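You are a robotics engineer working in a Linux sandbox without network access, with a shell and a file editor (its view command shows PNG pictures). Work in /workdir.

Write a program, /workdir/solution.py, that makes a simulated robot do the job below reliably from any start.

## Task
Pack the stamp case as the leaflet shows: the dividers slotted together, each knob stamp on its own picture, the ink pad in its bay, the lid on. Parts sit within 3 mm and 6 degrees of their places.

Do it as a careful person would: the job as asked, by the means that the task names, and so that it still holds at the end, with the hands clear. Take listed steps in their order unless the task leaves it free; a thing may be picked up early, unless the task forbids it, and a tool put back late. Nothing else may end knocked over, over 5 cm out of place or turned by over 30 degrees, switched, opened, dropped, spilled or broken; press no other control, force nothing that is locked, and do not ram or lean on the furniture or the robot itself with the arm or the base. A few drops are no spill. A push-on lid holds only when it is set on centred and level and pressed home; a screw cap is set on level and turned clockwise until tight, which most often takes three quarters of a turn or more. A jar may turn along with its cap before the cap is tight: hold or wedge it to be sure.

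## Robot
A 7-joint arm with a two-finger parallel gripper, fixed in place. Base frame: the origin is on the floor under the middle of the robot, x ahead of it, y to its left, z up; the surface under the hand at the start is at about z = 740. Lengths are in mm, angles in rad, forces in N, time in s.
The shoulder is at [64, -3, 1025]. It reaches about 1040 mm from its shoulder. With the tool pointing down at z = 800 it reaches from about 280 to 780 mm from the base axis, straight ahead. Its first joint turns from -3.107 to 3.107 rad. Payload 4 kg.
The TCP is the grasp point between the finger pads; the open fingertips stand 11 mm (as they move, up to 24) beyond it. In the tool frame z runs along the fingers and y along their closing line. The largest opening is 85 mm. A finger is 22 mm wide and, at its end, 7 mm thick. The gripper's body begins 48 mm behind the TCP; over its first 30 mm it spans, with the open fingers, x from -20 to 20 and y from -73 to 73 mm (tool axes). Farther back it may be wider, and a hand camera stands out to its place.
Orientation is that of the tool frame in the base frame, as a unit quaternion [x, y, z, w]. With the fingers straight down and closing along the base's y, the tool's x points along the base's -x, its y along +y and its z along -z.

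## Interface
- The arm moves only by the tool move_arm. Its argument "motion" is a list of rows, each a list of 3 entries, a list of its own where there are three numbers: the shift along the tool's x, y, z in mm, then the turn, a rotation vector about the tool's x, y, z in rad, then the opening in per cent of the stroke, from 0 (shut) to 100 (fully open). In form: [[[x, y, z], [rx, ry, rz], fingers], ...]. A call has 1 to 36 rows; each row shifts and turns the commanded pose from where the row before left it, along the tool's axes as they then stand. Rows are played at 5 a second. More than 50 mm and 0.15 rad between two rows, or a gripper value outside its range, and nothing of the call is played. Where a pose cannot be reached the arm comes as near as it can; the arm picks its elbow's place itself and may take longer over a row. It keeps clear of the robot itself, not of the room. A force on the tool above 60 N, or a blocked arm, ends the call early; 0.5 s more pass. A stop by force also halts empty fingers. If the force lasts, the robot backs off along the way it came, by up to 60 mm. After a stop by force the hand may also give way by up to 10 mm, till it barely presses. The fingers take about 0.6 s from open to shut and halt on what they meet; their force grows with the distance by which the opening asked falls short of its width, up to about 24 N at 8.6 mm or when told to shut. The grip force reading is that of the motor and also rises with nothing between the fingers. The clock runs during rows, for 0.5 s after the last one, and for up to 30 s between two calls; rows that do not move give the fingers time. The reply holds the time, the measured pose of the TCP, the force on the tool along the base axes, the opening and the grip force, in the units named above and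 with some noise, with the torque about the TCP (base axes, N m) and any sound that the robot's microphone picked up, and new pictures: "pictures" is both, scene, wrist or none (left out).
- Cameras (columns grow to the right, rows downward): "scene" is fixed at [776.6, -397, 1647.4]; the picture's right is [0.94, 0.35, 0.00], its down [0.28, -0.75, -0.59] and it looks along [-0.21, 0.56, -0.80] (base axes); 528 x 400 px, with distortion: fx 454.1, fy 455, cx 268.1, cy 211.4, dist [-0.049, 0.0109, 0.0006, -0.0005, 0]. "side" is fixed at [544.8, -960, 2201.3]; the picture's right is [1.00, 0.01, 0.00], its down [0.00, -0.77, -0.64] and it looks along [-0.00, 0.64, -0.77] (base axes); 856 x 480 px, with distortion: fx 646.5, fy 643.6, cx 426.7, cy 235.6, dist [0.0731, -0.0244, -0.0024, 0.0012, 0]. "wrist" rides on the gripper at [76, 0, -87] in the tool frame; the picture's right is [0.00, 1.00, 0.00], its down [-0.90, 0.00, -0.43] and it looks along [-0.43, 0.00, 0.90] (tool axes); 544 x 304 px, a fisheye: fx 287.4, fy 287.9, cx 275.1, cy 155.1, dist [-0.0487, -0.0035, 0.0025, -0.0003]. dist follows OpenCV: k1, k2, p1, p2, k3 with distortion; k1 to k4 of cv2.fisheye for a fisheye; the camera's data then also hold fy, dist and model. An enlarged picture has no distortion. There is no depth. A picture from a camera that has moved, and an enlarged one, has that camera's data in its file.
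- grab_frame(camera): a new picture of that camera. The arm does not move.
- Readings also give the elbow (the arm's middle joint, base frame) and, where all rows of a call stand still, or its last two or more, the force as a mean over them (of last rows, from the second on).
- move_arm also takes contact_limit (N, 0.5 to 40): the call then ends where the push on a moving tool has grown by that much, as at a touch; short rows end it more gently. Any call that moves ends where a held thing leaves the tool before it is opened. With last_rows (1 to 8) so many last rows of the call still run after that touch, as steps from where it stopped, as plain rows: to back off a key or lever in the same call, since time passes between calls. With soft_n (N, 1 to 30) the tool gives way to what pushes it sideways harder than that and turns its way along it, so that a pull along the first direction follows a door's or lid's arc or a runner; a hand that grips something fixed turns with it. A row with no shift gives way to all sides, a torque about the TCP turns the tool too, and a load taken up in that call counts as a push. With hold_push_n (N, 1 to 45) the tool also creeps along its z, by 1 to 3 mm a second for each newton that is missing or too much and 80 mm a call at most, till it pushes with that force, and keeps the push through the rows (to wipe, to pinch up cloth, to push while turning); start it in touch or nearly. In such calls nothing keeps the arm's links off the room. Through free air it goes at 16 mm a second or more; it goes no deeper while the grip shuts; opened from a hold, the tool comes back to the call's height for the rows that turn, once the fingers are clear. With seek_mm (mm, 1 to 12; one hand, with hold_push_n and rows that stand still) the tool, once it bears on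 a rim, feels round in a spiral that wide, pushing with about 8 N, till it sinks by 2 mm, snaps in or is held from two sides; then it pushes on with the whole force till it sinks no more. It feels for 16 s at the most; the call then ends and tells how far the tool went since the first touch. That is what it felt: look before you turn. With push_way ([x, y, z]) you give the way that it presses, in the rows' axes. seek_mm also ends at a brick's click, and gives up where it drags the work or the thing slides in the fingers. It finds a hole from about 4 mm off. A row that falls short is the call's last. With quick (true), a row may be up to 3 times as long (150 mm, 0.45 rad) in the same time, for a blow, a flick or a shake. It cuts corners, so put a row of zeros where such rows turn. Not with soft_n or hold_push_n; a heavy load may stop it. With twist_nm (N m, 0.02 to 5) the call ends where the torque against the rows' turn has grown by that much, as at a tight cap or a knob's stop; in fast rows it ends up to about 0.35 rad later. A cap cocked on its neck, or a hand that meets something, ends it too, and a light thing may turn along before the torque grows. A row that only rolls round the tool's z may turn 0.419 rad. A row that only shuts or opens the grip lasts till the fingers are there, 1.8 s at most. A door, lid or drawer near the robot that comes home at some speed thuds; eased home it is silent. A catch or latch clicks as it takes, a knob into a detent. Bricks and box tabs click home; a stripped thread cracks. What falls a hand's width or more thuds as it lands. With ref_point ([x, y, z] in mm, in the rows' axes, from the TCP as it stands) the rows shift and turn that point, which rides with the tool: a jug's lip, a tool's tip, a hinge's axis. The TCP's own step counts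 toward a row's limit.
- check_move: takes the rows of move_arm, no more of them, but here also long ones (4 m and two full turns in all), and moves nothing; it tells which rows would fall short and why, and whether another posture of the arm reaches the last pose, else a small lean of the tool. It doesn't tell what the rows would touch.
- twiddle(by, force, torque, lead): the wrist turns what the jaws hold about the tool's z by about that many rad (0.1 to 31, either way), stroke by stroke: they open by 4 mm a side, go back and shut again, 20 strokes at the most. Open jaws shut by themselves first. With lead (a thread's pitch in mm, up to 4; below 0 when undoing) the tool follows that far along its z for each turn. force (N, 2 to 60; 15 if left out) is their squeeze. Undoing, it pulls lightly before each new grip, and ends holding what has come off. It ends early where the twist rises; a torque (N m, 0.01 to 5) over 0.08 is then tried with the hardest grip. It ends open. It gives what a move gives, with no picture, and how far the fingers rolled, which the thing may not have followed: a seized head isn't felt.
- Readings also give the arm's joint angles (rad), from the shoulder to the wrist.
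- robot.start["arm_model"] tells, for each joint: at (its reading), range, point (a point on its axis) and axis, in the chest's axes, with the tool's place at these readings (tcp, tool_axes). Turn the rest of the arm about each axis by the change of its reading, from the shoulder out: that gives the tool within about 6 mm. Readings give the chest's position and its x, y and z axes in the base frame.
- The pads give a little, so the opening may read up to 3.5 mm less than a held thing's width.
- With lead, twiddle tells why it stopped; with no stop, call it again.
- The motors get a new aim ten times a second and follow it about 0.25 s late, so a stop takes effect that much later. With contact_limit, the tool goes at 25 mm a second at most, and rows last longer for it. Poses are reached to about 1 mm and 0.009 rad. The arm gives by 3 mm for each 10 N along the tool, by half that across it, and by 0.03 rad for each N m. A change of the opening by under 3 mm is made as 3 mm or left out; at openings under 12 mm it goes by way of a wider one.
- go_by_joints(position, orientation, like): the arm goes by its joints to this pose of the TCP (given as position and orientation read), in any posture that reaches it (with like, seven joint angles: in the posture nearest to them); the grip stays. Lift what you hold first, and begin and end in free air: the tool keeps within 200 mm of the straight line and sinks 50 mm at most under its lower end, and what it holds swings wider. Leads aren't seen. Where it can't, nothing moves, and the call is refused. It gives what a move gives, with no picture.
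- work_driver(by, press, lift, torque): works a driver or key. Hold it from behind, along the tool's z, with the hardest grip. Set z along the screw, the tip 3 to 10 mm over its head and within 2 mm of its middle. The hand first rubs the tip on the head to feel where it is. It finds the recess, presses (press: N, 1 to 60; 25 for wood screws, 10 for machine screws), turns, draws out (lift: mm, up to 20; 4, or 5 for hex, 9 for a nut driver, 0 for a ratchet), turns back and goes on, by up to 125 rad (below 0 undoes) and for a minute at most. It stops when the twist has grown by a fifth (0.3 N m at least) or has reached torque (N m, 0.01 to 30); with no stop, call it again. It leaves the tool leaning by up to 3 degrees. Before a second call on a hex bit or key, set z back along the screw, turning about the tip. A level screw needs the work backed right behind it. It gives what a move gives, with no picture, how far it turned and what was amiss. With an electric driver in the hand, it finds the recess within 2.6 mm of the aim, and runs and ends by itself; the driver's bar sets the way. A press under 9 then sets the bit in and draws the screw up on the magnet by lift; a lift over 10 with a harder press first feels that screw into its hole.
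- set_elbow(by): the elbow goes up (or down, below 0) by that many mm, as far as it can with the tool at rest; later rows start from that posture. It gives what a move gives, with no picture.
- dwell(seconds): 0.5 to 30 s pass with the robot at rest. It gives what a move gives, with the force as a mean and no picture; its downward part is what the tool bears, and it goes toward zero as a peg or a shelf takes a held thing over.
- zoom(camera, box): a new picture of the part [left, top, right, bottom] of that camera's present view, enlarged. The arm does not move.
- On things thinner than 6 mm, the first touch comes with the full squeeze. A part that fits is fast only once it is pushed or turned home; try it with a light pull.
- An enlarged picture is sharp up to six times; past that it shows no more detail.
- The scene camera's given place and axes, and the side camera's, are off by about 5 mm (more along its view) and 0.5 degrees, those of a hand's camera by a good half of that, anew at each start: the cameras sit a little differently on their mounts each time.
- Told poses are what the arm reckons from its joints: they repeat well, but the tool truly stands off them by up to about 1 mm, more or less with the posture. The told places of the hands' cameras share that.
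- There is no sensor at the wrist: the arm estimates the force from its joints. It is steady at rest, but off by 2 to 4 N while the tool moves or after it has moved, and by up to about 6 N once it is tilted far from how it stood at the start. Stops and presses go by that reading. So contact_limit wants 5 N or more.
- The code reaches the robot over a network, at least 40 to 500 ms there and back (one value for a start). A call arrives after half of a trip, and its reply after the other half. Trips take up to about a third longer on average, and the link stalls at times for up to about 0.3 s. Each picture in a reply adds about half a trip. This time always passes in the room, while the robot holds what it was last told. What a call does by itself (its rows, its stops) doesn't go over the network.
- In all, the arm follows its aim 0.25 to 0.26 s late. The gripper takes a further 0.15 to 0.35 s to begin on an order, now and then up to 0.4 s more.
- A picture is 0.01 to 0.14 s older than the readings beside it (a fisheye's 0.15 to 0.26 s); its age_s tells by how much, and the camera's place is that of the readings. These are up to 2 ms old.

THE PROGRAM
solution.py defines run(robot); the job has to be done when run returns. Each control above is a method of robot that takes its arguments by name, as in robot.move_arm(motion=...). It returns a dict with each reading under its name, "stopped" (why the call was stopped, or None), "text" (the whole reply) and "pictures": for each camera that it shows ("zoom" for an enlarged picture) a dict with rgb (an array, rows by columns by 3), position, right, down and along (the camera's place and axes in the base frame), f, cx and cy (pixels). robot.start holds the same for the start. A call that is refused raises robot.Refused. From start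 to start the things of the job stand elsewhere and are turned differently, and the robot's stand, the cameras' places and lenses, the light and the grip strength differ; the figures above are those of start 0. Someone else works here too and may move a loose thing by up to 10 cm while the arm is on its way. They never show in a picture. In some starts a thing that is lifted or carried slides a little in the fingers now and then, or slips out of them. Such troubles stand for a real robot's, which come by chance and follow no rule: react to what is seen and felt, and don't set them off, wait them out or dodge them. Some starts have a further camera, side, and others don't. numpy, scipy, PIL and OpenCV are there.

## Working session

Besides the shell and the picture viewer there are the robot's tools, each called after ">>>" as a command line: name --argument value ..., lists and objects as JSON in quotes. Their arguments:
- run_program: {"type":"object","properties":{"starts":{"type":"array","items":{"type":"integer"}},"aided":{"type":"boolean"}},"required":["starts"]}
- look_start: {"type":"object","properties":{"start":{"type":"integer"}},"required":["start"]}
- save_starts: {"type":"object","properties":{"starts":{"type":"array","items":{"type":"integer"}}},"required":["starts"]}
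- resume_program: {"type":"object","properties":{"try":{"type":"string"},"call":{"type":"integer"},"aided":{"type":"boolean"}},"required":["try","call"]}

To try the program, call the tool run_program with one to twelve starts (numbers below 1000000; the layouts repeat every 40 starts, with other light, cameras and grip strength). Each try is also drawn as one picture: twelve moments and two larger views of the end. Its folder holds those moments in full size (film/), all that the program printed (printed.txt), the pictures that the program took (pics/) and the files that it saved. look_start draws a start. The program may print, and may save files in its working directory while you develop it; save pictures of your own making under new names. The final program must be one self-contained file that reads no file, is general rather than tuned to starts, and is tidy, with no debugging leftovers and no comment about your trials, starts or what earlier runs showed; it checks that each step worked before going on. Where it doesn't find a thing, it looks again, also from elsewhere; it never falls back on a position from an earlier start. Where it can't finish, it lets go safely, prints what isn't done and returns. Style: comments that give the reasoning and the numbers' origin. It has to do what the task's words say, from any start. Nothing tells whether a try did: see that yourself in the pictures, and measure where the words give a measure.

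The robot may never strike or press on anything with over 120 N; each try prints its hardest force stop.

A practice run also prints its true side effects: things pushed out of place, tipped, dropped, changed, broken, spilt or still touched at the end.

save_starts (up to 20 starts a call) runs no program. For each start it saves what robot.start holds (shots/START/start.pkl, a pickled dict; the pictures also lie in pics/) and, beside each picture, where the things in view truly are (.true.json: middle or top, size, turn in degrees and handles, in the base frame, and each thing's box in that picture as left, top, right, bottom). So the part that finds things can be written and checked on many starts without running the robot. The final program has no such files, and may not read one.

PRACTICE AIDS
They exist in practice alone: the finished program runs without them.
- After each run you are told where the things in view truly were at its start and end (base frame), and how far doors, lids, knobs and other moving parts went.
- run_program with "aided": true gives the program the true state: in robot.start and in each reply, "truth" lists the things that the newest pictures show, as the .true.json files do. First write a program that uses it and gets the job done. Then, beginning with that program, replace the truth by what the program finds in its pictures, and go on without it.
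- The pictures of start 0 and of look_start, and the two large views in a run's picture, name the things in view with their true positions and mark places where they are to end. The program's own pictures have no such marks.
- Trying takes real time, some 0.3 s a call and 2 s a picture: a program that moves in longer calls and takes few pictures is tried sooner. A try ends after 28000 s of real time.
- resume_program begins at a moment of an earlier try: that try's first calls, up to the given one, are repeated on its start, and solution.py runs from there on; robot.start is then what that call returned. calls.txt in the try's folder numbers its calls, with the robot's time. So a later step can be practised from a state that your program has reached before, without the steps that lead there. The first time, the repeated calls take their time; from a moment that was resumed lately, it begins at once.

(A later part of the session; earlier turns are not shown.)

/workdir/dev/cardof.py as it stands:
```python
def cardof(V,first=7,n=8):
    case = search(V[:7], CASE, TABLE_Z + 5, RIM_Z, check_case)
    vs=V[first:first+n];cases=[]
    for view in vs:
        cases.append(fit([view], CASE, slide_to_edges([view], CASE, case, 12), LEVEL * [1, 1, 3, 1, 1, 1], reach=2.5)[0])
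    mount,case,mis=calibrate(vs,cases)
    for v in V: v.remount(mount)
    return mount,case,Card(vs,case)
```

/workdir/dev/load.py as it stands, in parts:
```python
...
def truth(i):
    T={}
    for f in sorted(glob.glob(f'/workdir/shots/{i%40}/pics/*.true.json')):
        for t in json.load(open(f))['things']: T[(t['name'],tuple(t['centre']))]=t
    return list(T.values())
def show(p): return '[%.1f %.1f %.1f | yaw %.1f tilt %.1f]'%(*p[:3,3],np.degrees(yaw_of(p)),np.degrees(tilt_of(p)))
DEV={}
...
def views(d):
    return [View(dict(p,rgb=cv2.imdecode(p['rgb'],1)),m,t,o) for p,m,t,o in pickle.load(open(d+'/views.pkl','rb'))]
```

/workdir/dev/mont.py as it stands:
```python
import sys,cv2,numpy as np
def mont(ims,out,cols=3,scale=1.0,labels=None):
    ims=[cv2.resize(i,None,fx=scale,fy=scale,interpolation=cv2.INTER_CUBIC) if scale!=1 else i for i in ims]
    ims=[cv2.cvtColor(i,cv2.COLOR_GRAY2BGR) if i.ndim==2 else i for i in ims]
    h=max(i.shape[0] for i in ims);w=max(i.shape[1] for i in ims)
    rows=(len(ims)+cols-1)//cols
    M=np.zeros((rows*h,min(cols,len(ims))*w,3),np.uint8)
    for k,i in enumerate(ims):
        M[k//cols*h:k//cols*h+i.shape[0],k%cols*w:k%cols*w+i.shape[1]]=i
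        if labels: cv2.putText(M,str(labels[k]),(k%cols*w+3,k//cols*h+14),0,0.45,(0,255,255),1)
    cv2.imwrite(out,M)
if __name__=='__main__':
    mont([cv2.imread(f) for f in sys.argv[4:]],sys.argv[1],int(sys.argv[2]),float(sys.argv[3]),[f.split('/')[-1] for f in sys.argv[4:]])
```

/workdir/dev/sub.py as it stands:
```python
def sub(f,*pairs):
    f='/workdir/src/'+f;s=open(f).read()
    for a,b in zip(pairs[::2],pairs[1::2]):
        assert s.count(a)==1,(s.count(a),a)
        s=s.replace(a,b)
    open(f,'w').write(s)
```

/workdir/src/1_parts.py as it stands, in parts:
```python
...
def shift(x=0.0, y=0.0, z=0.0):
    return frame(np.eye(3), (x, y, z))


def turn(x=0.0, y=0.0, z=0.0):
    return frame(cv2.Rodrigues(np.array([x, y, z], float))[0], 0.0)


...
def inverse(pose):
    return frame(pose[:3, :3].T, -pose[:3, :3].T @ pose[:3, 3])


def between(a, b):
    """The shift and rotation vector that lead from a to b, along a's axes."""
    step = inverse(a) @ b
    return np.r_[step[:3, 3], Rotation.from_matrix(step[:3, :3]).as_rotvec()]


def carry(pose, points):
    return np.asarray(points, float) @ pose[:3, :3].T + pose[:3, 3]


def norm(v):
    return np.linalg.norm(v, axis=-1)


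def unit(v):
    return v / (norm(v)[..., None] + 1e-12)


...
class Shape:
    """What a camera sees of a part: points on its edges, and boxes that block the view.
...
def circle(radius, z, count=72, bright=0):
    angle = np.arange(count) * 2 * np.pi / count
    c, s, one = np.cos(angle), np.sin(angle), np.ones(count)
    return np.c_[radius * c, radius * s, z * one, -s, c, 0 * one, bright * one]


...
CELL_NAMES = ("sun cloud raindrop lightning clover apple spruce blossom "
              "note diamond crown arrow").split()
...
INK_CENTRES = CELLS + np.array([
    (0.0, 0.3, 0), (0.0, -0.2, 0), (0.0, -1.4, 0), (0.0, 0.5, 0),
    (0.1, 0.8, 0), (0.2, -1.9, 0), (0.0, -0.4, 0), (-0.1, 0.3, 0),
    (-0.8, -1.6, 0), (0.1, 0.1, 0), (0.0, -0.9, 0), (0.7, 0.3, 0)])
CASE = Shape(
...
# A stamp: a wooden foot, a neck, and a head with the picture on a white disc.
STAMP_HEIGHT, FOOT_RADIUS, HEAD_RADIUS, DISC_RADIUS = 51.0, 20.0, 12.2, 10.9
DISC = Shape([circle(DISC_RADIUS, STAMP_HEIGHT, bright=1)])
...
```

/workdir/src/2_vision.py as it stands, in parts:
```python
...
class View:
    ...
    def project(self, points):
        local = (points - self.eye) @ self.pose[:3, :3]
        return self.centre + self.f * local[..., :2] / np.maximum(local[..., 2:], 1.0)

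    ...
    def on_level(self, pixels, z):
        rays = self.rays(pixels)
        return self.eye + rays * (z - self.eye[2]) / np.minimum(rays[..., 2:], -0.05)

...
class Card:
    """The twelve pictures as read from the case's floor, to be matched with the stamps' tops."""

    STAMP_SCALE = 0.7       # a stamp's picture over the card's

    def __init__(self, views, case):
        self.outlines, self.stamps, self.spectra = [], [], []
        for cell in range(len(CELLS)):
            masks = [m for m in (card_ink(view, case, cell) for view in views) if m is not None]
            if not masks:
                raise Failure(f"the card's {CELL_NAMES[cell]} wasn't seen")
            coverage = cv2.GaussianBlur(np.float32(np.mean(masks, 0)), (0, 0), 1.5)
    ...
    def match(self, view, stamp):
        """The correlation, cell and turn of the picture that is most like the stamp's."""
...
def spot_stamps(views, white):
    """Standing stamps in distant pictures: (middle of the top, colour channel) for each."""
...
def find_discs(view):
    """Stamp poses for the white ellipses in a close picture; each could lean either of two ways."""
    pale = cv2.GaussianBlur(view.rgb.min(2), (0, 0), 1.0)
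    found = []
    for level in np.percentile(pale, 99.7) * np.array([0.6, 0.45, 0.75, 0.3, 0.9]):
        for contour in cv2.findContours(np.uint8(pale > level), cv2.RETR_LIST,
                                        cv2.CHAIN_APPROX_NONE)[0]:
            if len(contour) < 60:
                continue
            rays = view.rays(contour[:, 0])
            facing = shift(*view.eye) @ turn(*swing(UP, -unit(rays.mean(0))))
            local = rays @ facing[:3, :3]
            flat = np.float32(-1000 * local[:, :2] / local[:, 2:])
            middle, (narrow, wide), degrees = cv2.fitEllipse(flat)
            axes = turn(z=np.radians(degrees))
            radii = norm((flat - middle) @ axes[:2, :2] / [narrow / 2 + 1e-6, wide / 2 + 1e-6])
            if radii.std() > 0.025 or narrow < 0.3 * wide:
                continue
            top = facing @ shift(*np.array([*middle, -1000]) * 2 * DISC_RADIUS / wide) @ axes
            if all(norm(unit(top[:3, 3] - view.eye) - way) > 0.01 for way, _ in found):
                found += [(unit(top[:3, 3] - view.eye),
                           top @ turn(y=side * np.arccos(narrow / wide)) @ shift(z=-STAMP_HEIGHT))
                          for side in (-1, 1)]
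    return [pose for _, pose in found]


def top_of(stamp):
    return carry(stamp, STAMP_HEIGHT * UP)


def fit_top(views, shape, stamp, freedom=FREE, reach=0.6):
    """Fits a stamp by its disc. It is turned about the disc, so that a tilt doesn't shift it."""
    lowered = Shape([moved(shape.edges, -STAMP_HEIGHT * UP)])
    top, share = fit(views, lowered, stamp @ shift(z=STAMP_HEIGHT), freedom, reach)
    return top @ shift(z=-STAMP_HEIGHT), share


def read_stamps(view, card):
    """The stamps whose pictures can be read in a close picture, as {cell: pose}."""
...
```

View /workdir/v/a.jpg

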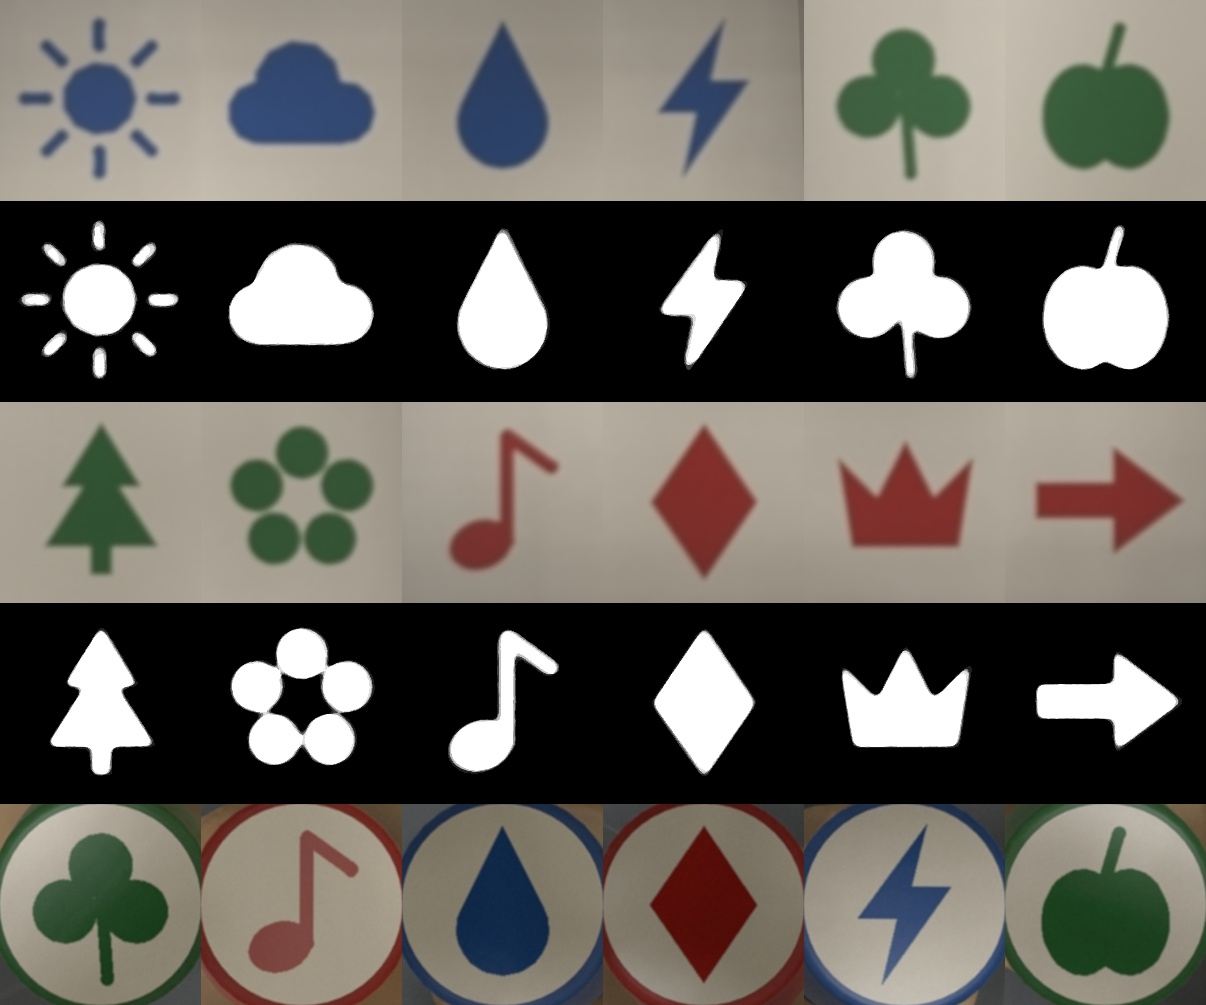

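```bash
cd /workdir && python3 - <<'E'
import sys;sys.path.insert(0,'dev')
from sub import sub
sub('1_parts.py','12.2, 10.9','12.2, 11.0','(0.0, 0.3, 0), (0.0, -0.2, 0), (0.0, -1.4, 0), (0.0, 0.5, 0)','(0.0, 0.1, 0), (0.0, -0.2, 0), (0.0, -1.4, 0), (0.0, 0.3, 0)','(-0.8, -1.6, 0)','(-0.7, -1.2, 0)')
E
cat > /tmp/a.py <<'E'
exec(open('/workdir/dev/load.py').read());exec(open('/workdir/dev/cardof.py').read())
V=views('runs/010_start3')
mount,case,card=cardof(V)
T={t['name'].split()[0]:t for t in truth(3)}
for s in (0.715,0.725,0.735,0.745):
    Card.STAMP_SCALE=s;card=Card(V[7:15],case);print(s)
    DEV['verbose']=1
    for k in (15,16,17,19,21,23,25,27,29):
        read_stamps(V[k],card)
print({k:t['yaw'] for k,t in T.items()})
E
python3 /tmp/a.py | grep -v 'tilt [23][0-9]\.'
```

```text
0.715
   disc clover [0.9  0.65 0.42] [462.7 535.4 747.8 | yaw 15.5 tilt 0.1]
   disc note [0.97 0.91 0.17] [349.9 573.5 745.7 | yaw 144.4 tilt 16.2]
   disc note [0.97 0.88 0.17] [341.5 569.2 746.0 | yaw 143.4 tilt 17.8]
   disc raindrop [0.98 0.72 0.33] [272.4 399.9 748.0 | yaw 134.1 tilt 0.4]
   disc crown [0.93 0.65 0.39] [559.5 402.6 747.8 | yaw 43.8 tilt 0.6]
   disc diamond [0.97 0.74 0.36] [364.7 411.9 747.7 | yaw 165.8 tilt 0.4]
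   disc lightning [0.9  0.87 0.28] [524.1 484.7 747.4 | yaw -129.1 tilt 0.4]
   disc apple [0.95 0.65 0.47] [456.1 322.6 747.5 | yaw -33.8 tilt 0.1]
0.725
   disc clover [0.9  0.72 0.42] [462.7 535.4 747.9 | yaw 15.8 tilt 0.1]
   disc note [0.98 0.86 0.19] [349.6 574.3 745.4 | yaw 144.7 tilt 15.1]
   disc note [0.97 0.85 0.22] [339.6 569.6 746.0 | yaw 143.5 tilt 17.5]
   disc raindrop [0.98 0.81 0.33] [272.5 399.8 748.0 | yaw 135.5 tilt 0.5]
   disc crown [0.95 0.73 0.39] [559.4 402.6 747.8 | yaw 43.9 tilt 0.8]
   disc diamond [0.98 0.8  0.36] [364.6 411.9 747.8 | yaw 163.8 tilt 0.3]
   disc lightning [0.89 0.76 0.28] [523.9 484.6 747.4 | yaw -129.3 tilt 0.3]
   disc apple [0.96 0.72 0.44] [456.3 322.5 747.5 | yaw -34.2 tilt 0.3]
0.735
   disc clover [0.91 0.85 0.39] [462.5 535.8 748.0 | yaw 16.1 tilt 0.5]
   disc note [0.98 0.92 0.19] [350.6 573.9 745.7 | yaw 144.2 tilt 16.2]
   disc note [0.98 0.86 0.14] [338.1 569.5 746.2 | yaw 143.1 tilt 18.0]
   disc raindrop [0.99 0.84 0.33] [272.2 399.7 747.9 | yaw 135.4 tilt 0.2]
   disc crown [0.95 0.79 0.39] [559.7 402.6 747.8 | yaw 43.9 tilt 0.5]
   disc diamond [0.99 0.86 0.36] [364.7 411.6 747.6 | yaw 163.6 tilt 0.3]
   disc lightning [0.88 0.76 0.31] [523.8 484.5 747.4 | yaw -129.5 tilt 0.1]
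   disc apple [0.97 0.81 0.47] [456.5 322.5 747.6 | yaw -34.6 tilt 0.5]
0.745
   disc clover [0.91 0.89 0.39] [462.4 535.9 747.9 | yaw 16.2 tilt 0.7]
   disc note [0.98 0.82 0.19] [350.8 574.6 745.7 | yaw 143.3 tilt 15.9]
   disc note [0.97 0.77 0.17] [338.4 569.6 746.1 | yaw 142.5 tilt 17.8]
   disc raindrop [0.99 0.98 0.33] [271.7 399.6 747.9 | yaw 135.3 tilt 0.5]
   disc crown [0.96 0.86 0.39] [560.3 402.6 747.8 | yaw 43.8 tilt 0.5]
   disc diamond [0.99 0.96 0.39] [364.4 411.6 747.6 | yaw 163.3 tilt 0.2]
   disc lightning [0.88 0.76 0.33] [523.7 484.4 747.3 | yaw -129.7 tilt 0.1]
   disc apple [0.97 0.94 0.42] [455.8 322.9 747.6 | yaw -36.4 tilt 0.4]
{'stamp': -45.0, 'long': -45.0, 'short': -45.0, 'sun': -55.0, 'cloud': -130.0, 'raindrop': 135.0, 'lightning': -129.0, 'clover': 17.0, 'apple': -36.0, 'spruce': -111.0, 'blossom': -55.0, 'note': 145.0, 'diamond': 163.0}
```

```bash
cd /workdir && python3 - <<'E'
import sys;sys.path.insert(0,'dev')
from sub import sub
sub('1_parts.py','''    (0.0, 0.1, 0), (0.0, -0.2, 0), (0.0, -1.4, 0), (0.0, 0.3, 0),
    (0.1, 0.8, 0), (0.2, -1.9, 0), (0.0, -0.4, 0), (-0.1, 0.3, 0),
    (-0.7, -1.2, 0), (0.1, 0.1, 0), (0.0, -0.9, 0), (0.7, 0.3, 0)])''','''    (0.0, 0.0, 0), (-0.1, -0.4, 0), (0.0, -1.6, 0), (0.0, 0.1, 0),
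    (0.0, 0.6, 0), (0.1, -2.2, 0), (0.0, -0.7, 0), (0.0, 0.0, 0),
    (-0.7, -1.4, 0), (0.0, 0.0, 0), (0.0, -1.1, 0), (0.7, 0.0, 0)])''')
sub('2_vision.py','STAMP_SCALE = 0.7  ','STAMP_SCALE = 0.745')
E
cat > /tmp/a.py <<'E'
exec(open('/workdir/dev/load.py').read());exec(open('/workdir/dev/cardof.py').read())
V=views('runs/010_start3')
mount,case,card=cardof(V)
S,E=DEV['cal'];print(show(case),between(np.eye(4),mount),norm(E).mean())
for c in range(12):
    e=[carry(inverse(case),v.on_level(p,carry(case,INK_CENTRES[c])[2]))-INK_CENTRES[c] for v,cell,p in S if cell==c]
    print(CELL_NAMES[c],len(e),np.mean(e,0)[:2],np.std(e,0)[:2])
for k in (15,16):
    for p in find_discs(V[k]):
        q,s=fit_top([V[k]],DISC,p);print(show(p),show(q),s,card.match(V[k],q))
for s in (0.735,0.745,0.755):
    Card.STAMP_SCALE=s;card=Card(V[7:15],case);print(s)
    DEV['verbose']=1
    for k in (15,16,17,19,21,23,25,27,29):
        read_stamps(V[k],card)
E
python3 /tmp/a.py | grep -v 'disc.*tilt [23][0-9]\.'
```

```text
[631.4 237.3 747.1 | yaw -45.6 tilt 0.1] [ 3.31  0.93 -3.37 -0.01 -0.    0.  ] 0.17006375887288827
sun 8 [-0.02 -0.11] [0.22 0.12]
cloud 8 [-0.12  0.  ] [0.1  0.12]
raindrop 8 [ 0.03 -0.07] [0.12 0.16]
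lightning 7 [-0.01 -0.07] [0.11 0.09]
clover 8 [-0.04  0.06] [0.13 0.07]
apple 8 [-0.07  0.01] [0.12 0.09]
spruce 8 [ 0.04 -0.05] [0.09 0.05]
blossom 8 [0.04 0.07] [0.13 0.06]
note 8 [0.03 0.19] [0.15 0.1 ]
diamond 8 [ 0.03 -0.03] [0.11 0.09]
crown 8 [ 0.07 -0.08] [0.11 0.07]
arrow 8 [-0.01  0.04] [0.13 0.04]
[307.7 443.8 479.2 | yaw 38.5 tilt 17.5] [307.7 443.8 479.2 | yaw 38.5 tilt 17.5] 0.0 (np.float64(0.21321095105445992), np.int64(5), np.float64(0.22689280275926285))
[286.4 429.0 481.1 | yaw 31.1 tilt 23.7] [286.4 429.0 481.1 | yaw 31.1 tilt 23.7] 0.0 (np.float64(0.21217585556424695), np.int64(5), np.float64(0.22689280275926285))
[175.3 492.1 494.3 | yaw 167.6 tilt 37.9] [176.5 490.9 494.0 | yaw 167.6 tilt 37.8] 0.1111111111111111 (np.float64(0.31106137229947445), np.int64(5), np.float64(5.899212871740834))
[215.8 485.7 484.9 | yaw 174.0 tilt 13.2] [216.5 485.4 484.6 | yaw 174.0 tilt 12.6] 0.05555555555555555 (np.float64(0.3131638866145301), np.int64(5), np.float64(5.8817595792208905))
0.735
   disc clover [0.91 0.85 0.42] [462.6 535.4 748.0 | yaw 16.6 tilt 0.1]
   disc note [0.98 0.88 0.14] [351.1 575.5 745.8 | yaw 143.9 tilt 15.4]
   disc note [0.96 0.76 0.22] [340.4 570.1 745.7 | yaw 143.1 tilt 16.7]
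   disc raindrop [0.99 0.98 0.33] [272.2 399.9 748.2 | yaw 135.4 tilt 0.2]
   disc crown [0.96 0.93 0.39] [560.0 402.6 748.0 | yaw 43.5 tilt 0.3]
   disc diamond [0.99 0.95 0.39] [364.4 412.1 748.0 | yaw 162.9 tilt 0.2]
   disc lightning [0.89 0.83 0.31] [523.8 484.5 747.5 | yaw -129.0 tilt 0.1]
   disc apple [0.98 0.94 0.47] [456.2 322.5 747.8 | yaw -34.7 tilt 0.3]
0.745
   disc clover [0.91 0.93 0.39] [462.3 535.2 747.8 | yaw 16.5 tilt 0.5]
   disc note [0.98 0.8  0.17] [350.9 575.4 745.7 | yaw 143.4 tilt 15.2]
   disc note [0.96 0.75 0.19] [338.9 569.7 746.2 | yaw 143.1 tilt 17.5]
   disc raindrop [0.99 0.99 0.33] [272.2 399.9 748.1 | yaw 135.4 tilt 0.3]
   disc crown [0.97 0.93 0.39] [560.5 402.5 747.8 | yaw 43.5 tilt 0.7]
   disc diamond [0.99 0.97 0.39] [364.4 412.0 747.9 | yaw 162.9 tilt 0.2]
   disc lightning [0.88 0.72 0.25] [523.9 484.6 747.5 | yaw -128.4 tilt 0.1]
   disc apple [0.98 0.96 0.47] [456.0 322.4 747.5 | yaw -35.3 tilt 0.3]
0.755
   disc clover [0.91 0.93 0.36] [462.3 535.1 747.6 | yaw 16.6 tilt 0.6]
   disc note [0.97 0.76 0.17] [350.8 575.4 745.8 | yaw 142.7 tilt 15.3]
   disc note [0.96 0.71 0.17] [338.3 569.7 746.3 | yaw 142.5 tilt 17.6]
   disc raindrop [0.99 0.99 0.33] [272.1 399.8 747.9 | yaw 135.4 tilt 0.2]
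   disc crown [0.97 0.96 0.36] [560.7 402.4 747.6 | yaw 43.5 tilt 0.9]
   disc diamond [0.99 1.   0.39] [364.4 411.9 747.7 | yaw 162.9 tilt 0.2]
   disc lightning [0.87 0.71 0.25] [523.8 484.6 747.5 | yaw -128.3 tilt 0.1]
   disc apple [0.98 0.94 0.47] [455.9 322.3 747.2 | yaw -35.1 tilt 0.3]
```

```bash
cd /workdir && python3 - <<'E'
import sys;sys.path.insert(0,'dev')
from sub import sub
sub('2_vision.py','''            if all(norm(unit(top[:3, 3] - view.eye) - way) > 0.01 for way, _ in found):
                found += [(unit(top[:3, 3] - view.eye),
                           top @ turn(y=side * np.arccos(narrow / wide)) @ shift(z=-STAMP_HEIGHT))
                          for side in (-1, 1)]
    return [pose for _, pose in found]''','''            if all(norm(top[:3, 3] - top_of(other)) > 5 for other in found):
                found += [top @ turn(y=side * np.arccos(narrow / wide)) @ shift(z=-STAMP_HEIGHT)
                          for side in (-1, 1)]
    return found''','STAMP_SCALE = 0.745','STAMP_SCALE = 0.735')
E
cat > /tmp/a.py <<'E'
exec(open('/workdir/dev/load.py').read());exec(open('/workdir/dev/cardof.py').read())
V=views('runs/010_start3')
mount,case,card=cardof(V)
st=spot_stamps(V[:7],card.white)
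ims=[]
for v in V[:7]:
    im=np.uint8(v.rgb[:,:,::-1]).copy()
    for t,c in st: cv2.circle(im,tuple(np.int_(v.project(t)).tolist()),14,(0,255,255),1)
    ims.append(im)
mont(ims[:4],'v/a.jpg',2,1.0)
E
python3 /tmp/a.py
```

```text
(no output)
```

View /workdir/v/a.jpg

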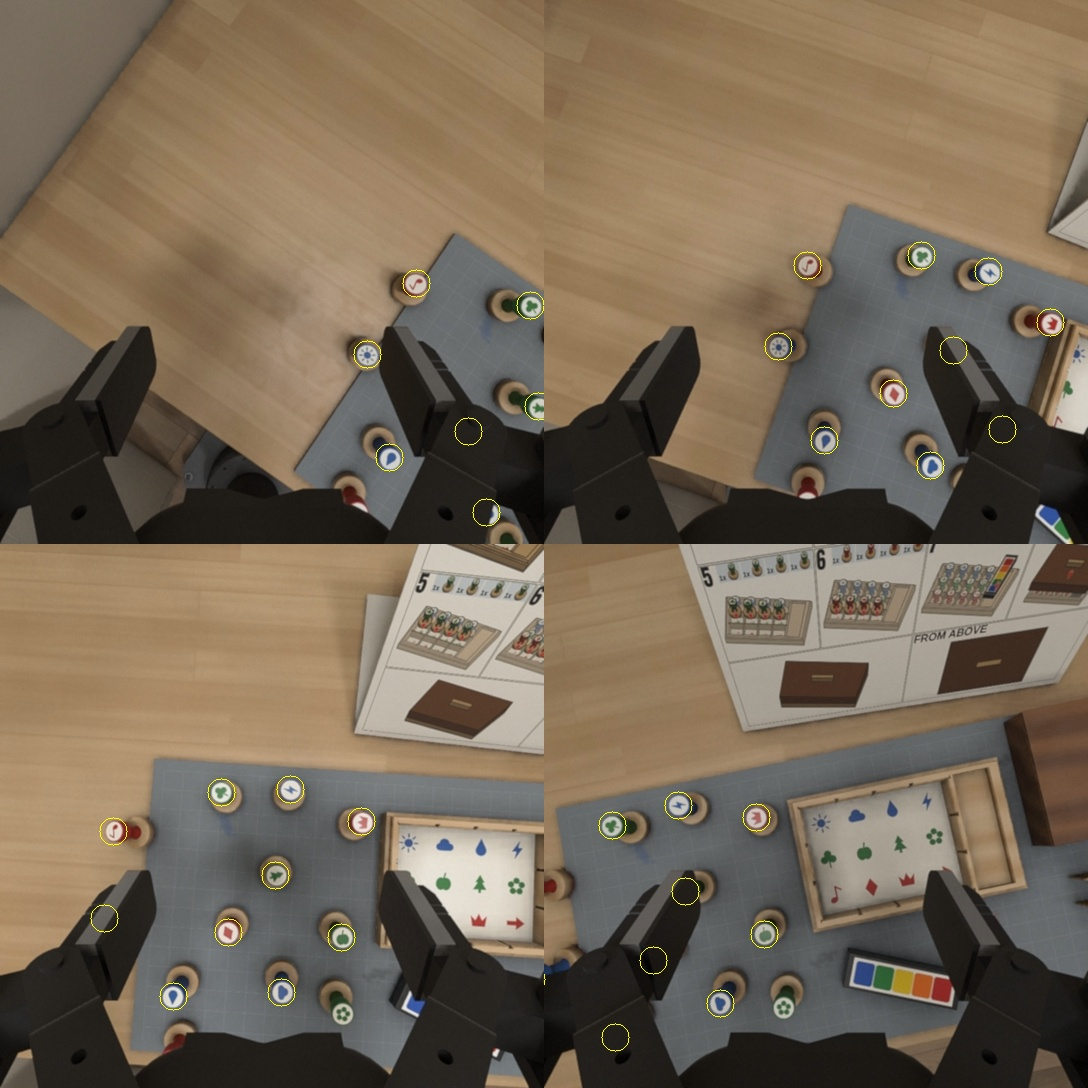

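```bash
cd /workdir && cat > /tmp/a.py <<'E'
exec(open('/workdir/dev/load.py').read());exec(open('/workdir/dev/cardof.py').read())
V=views('runs/010_start3')
mount,case,card=cardof(V)
ims=[]
for k in (16,20,21,27):
    f=read_stamps(V[k],card)
    for c,p in f.items():
        print(k,CELL_NAMES[c],show(p))
    ps=[fit_top([V[k]],DISC,q)[0] for q in find_discs(V[k])]
    ps=[p for p in ps if abs(top_of(p)[2]-797)<8]
    p=min(ps,key=tilt_of)
    S=Shape([circle(20,2,90),circle(19.5,13.5,90),circle(7,14,30),circle(12.2,50,60),circle(12.2,40,60)])
    im=np.uint8(np.clip(V[k].rgb[:,:,::-1]*1.4,0,255)).copy()
    for u,v in V[k].project(carry(p,S.points)): cv2.circle(im,(int(round(u)),int(round(v))),1,(255,0,255),-1)
    ims.append(im)
mont(ims,'v/a.jpg',2,1.0)
E
python3 /tmp/a.py
```

```text
16 sun [280.0 505.9 745.8 | yaw 125.2 tilt 15.3]
20 note [350.8 574.9 745.4 | yaw 143.8 tilt 15.4]
21 raindrop [272.2 399.9 748.2 | yaw 135.4 tilt 0.2]
27 lightning [523.8 484.5 747.5 | yaw -129.0 tilt 0.1]
```

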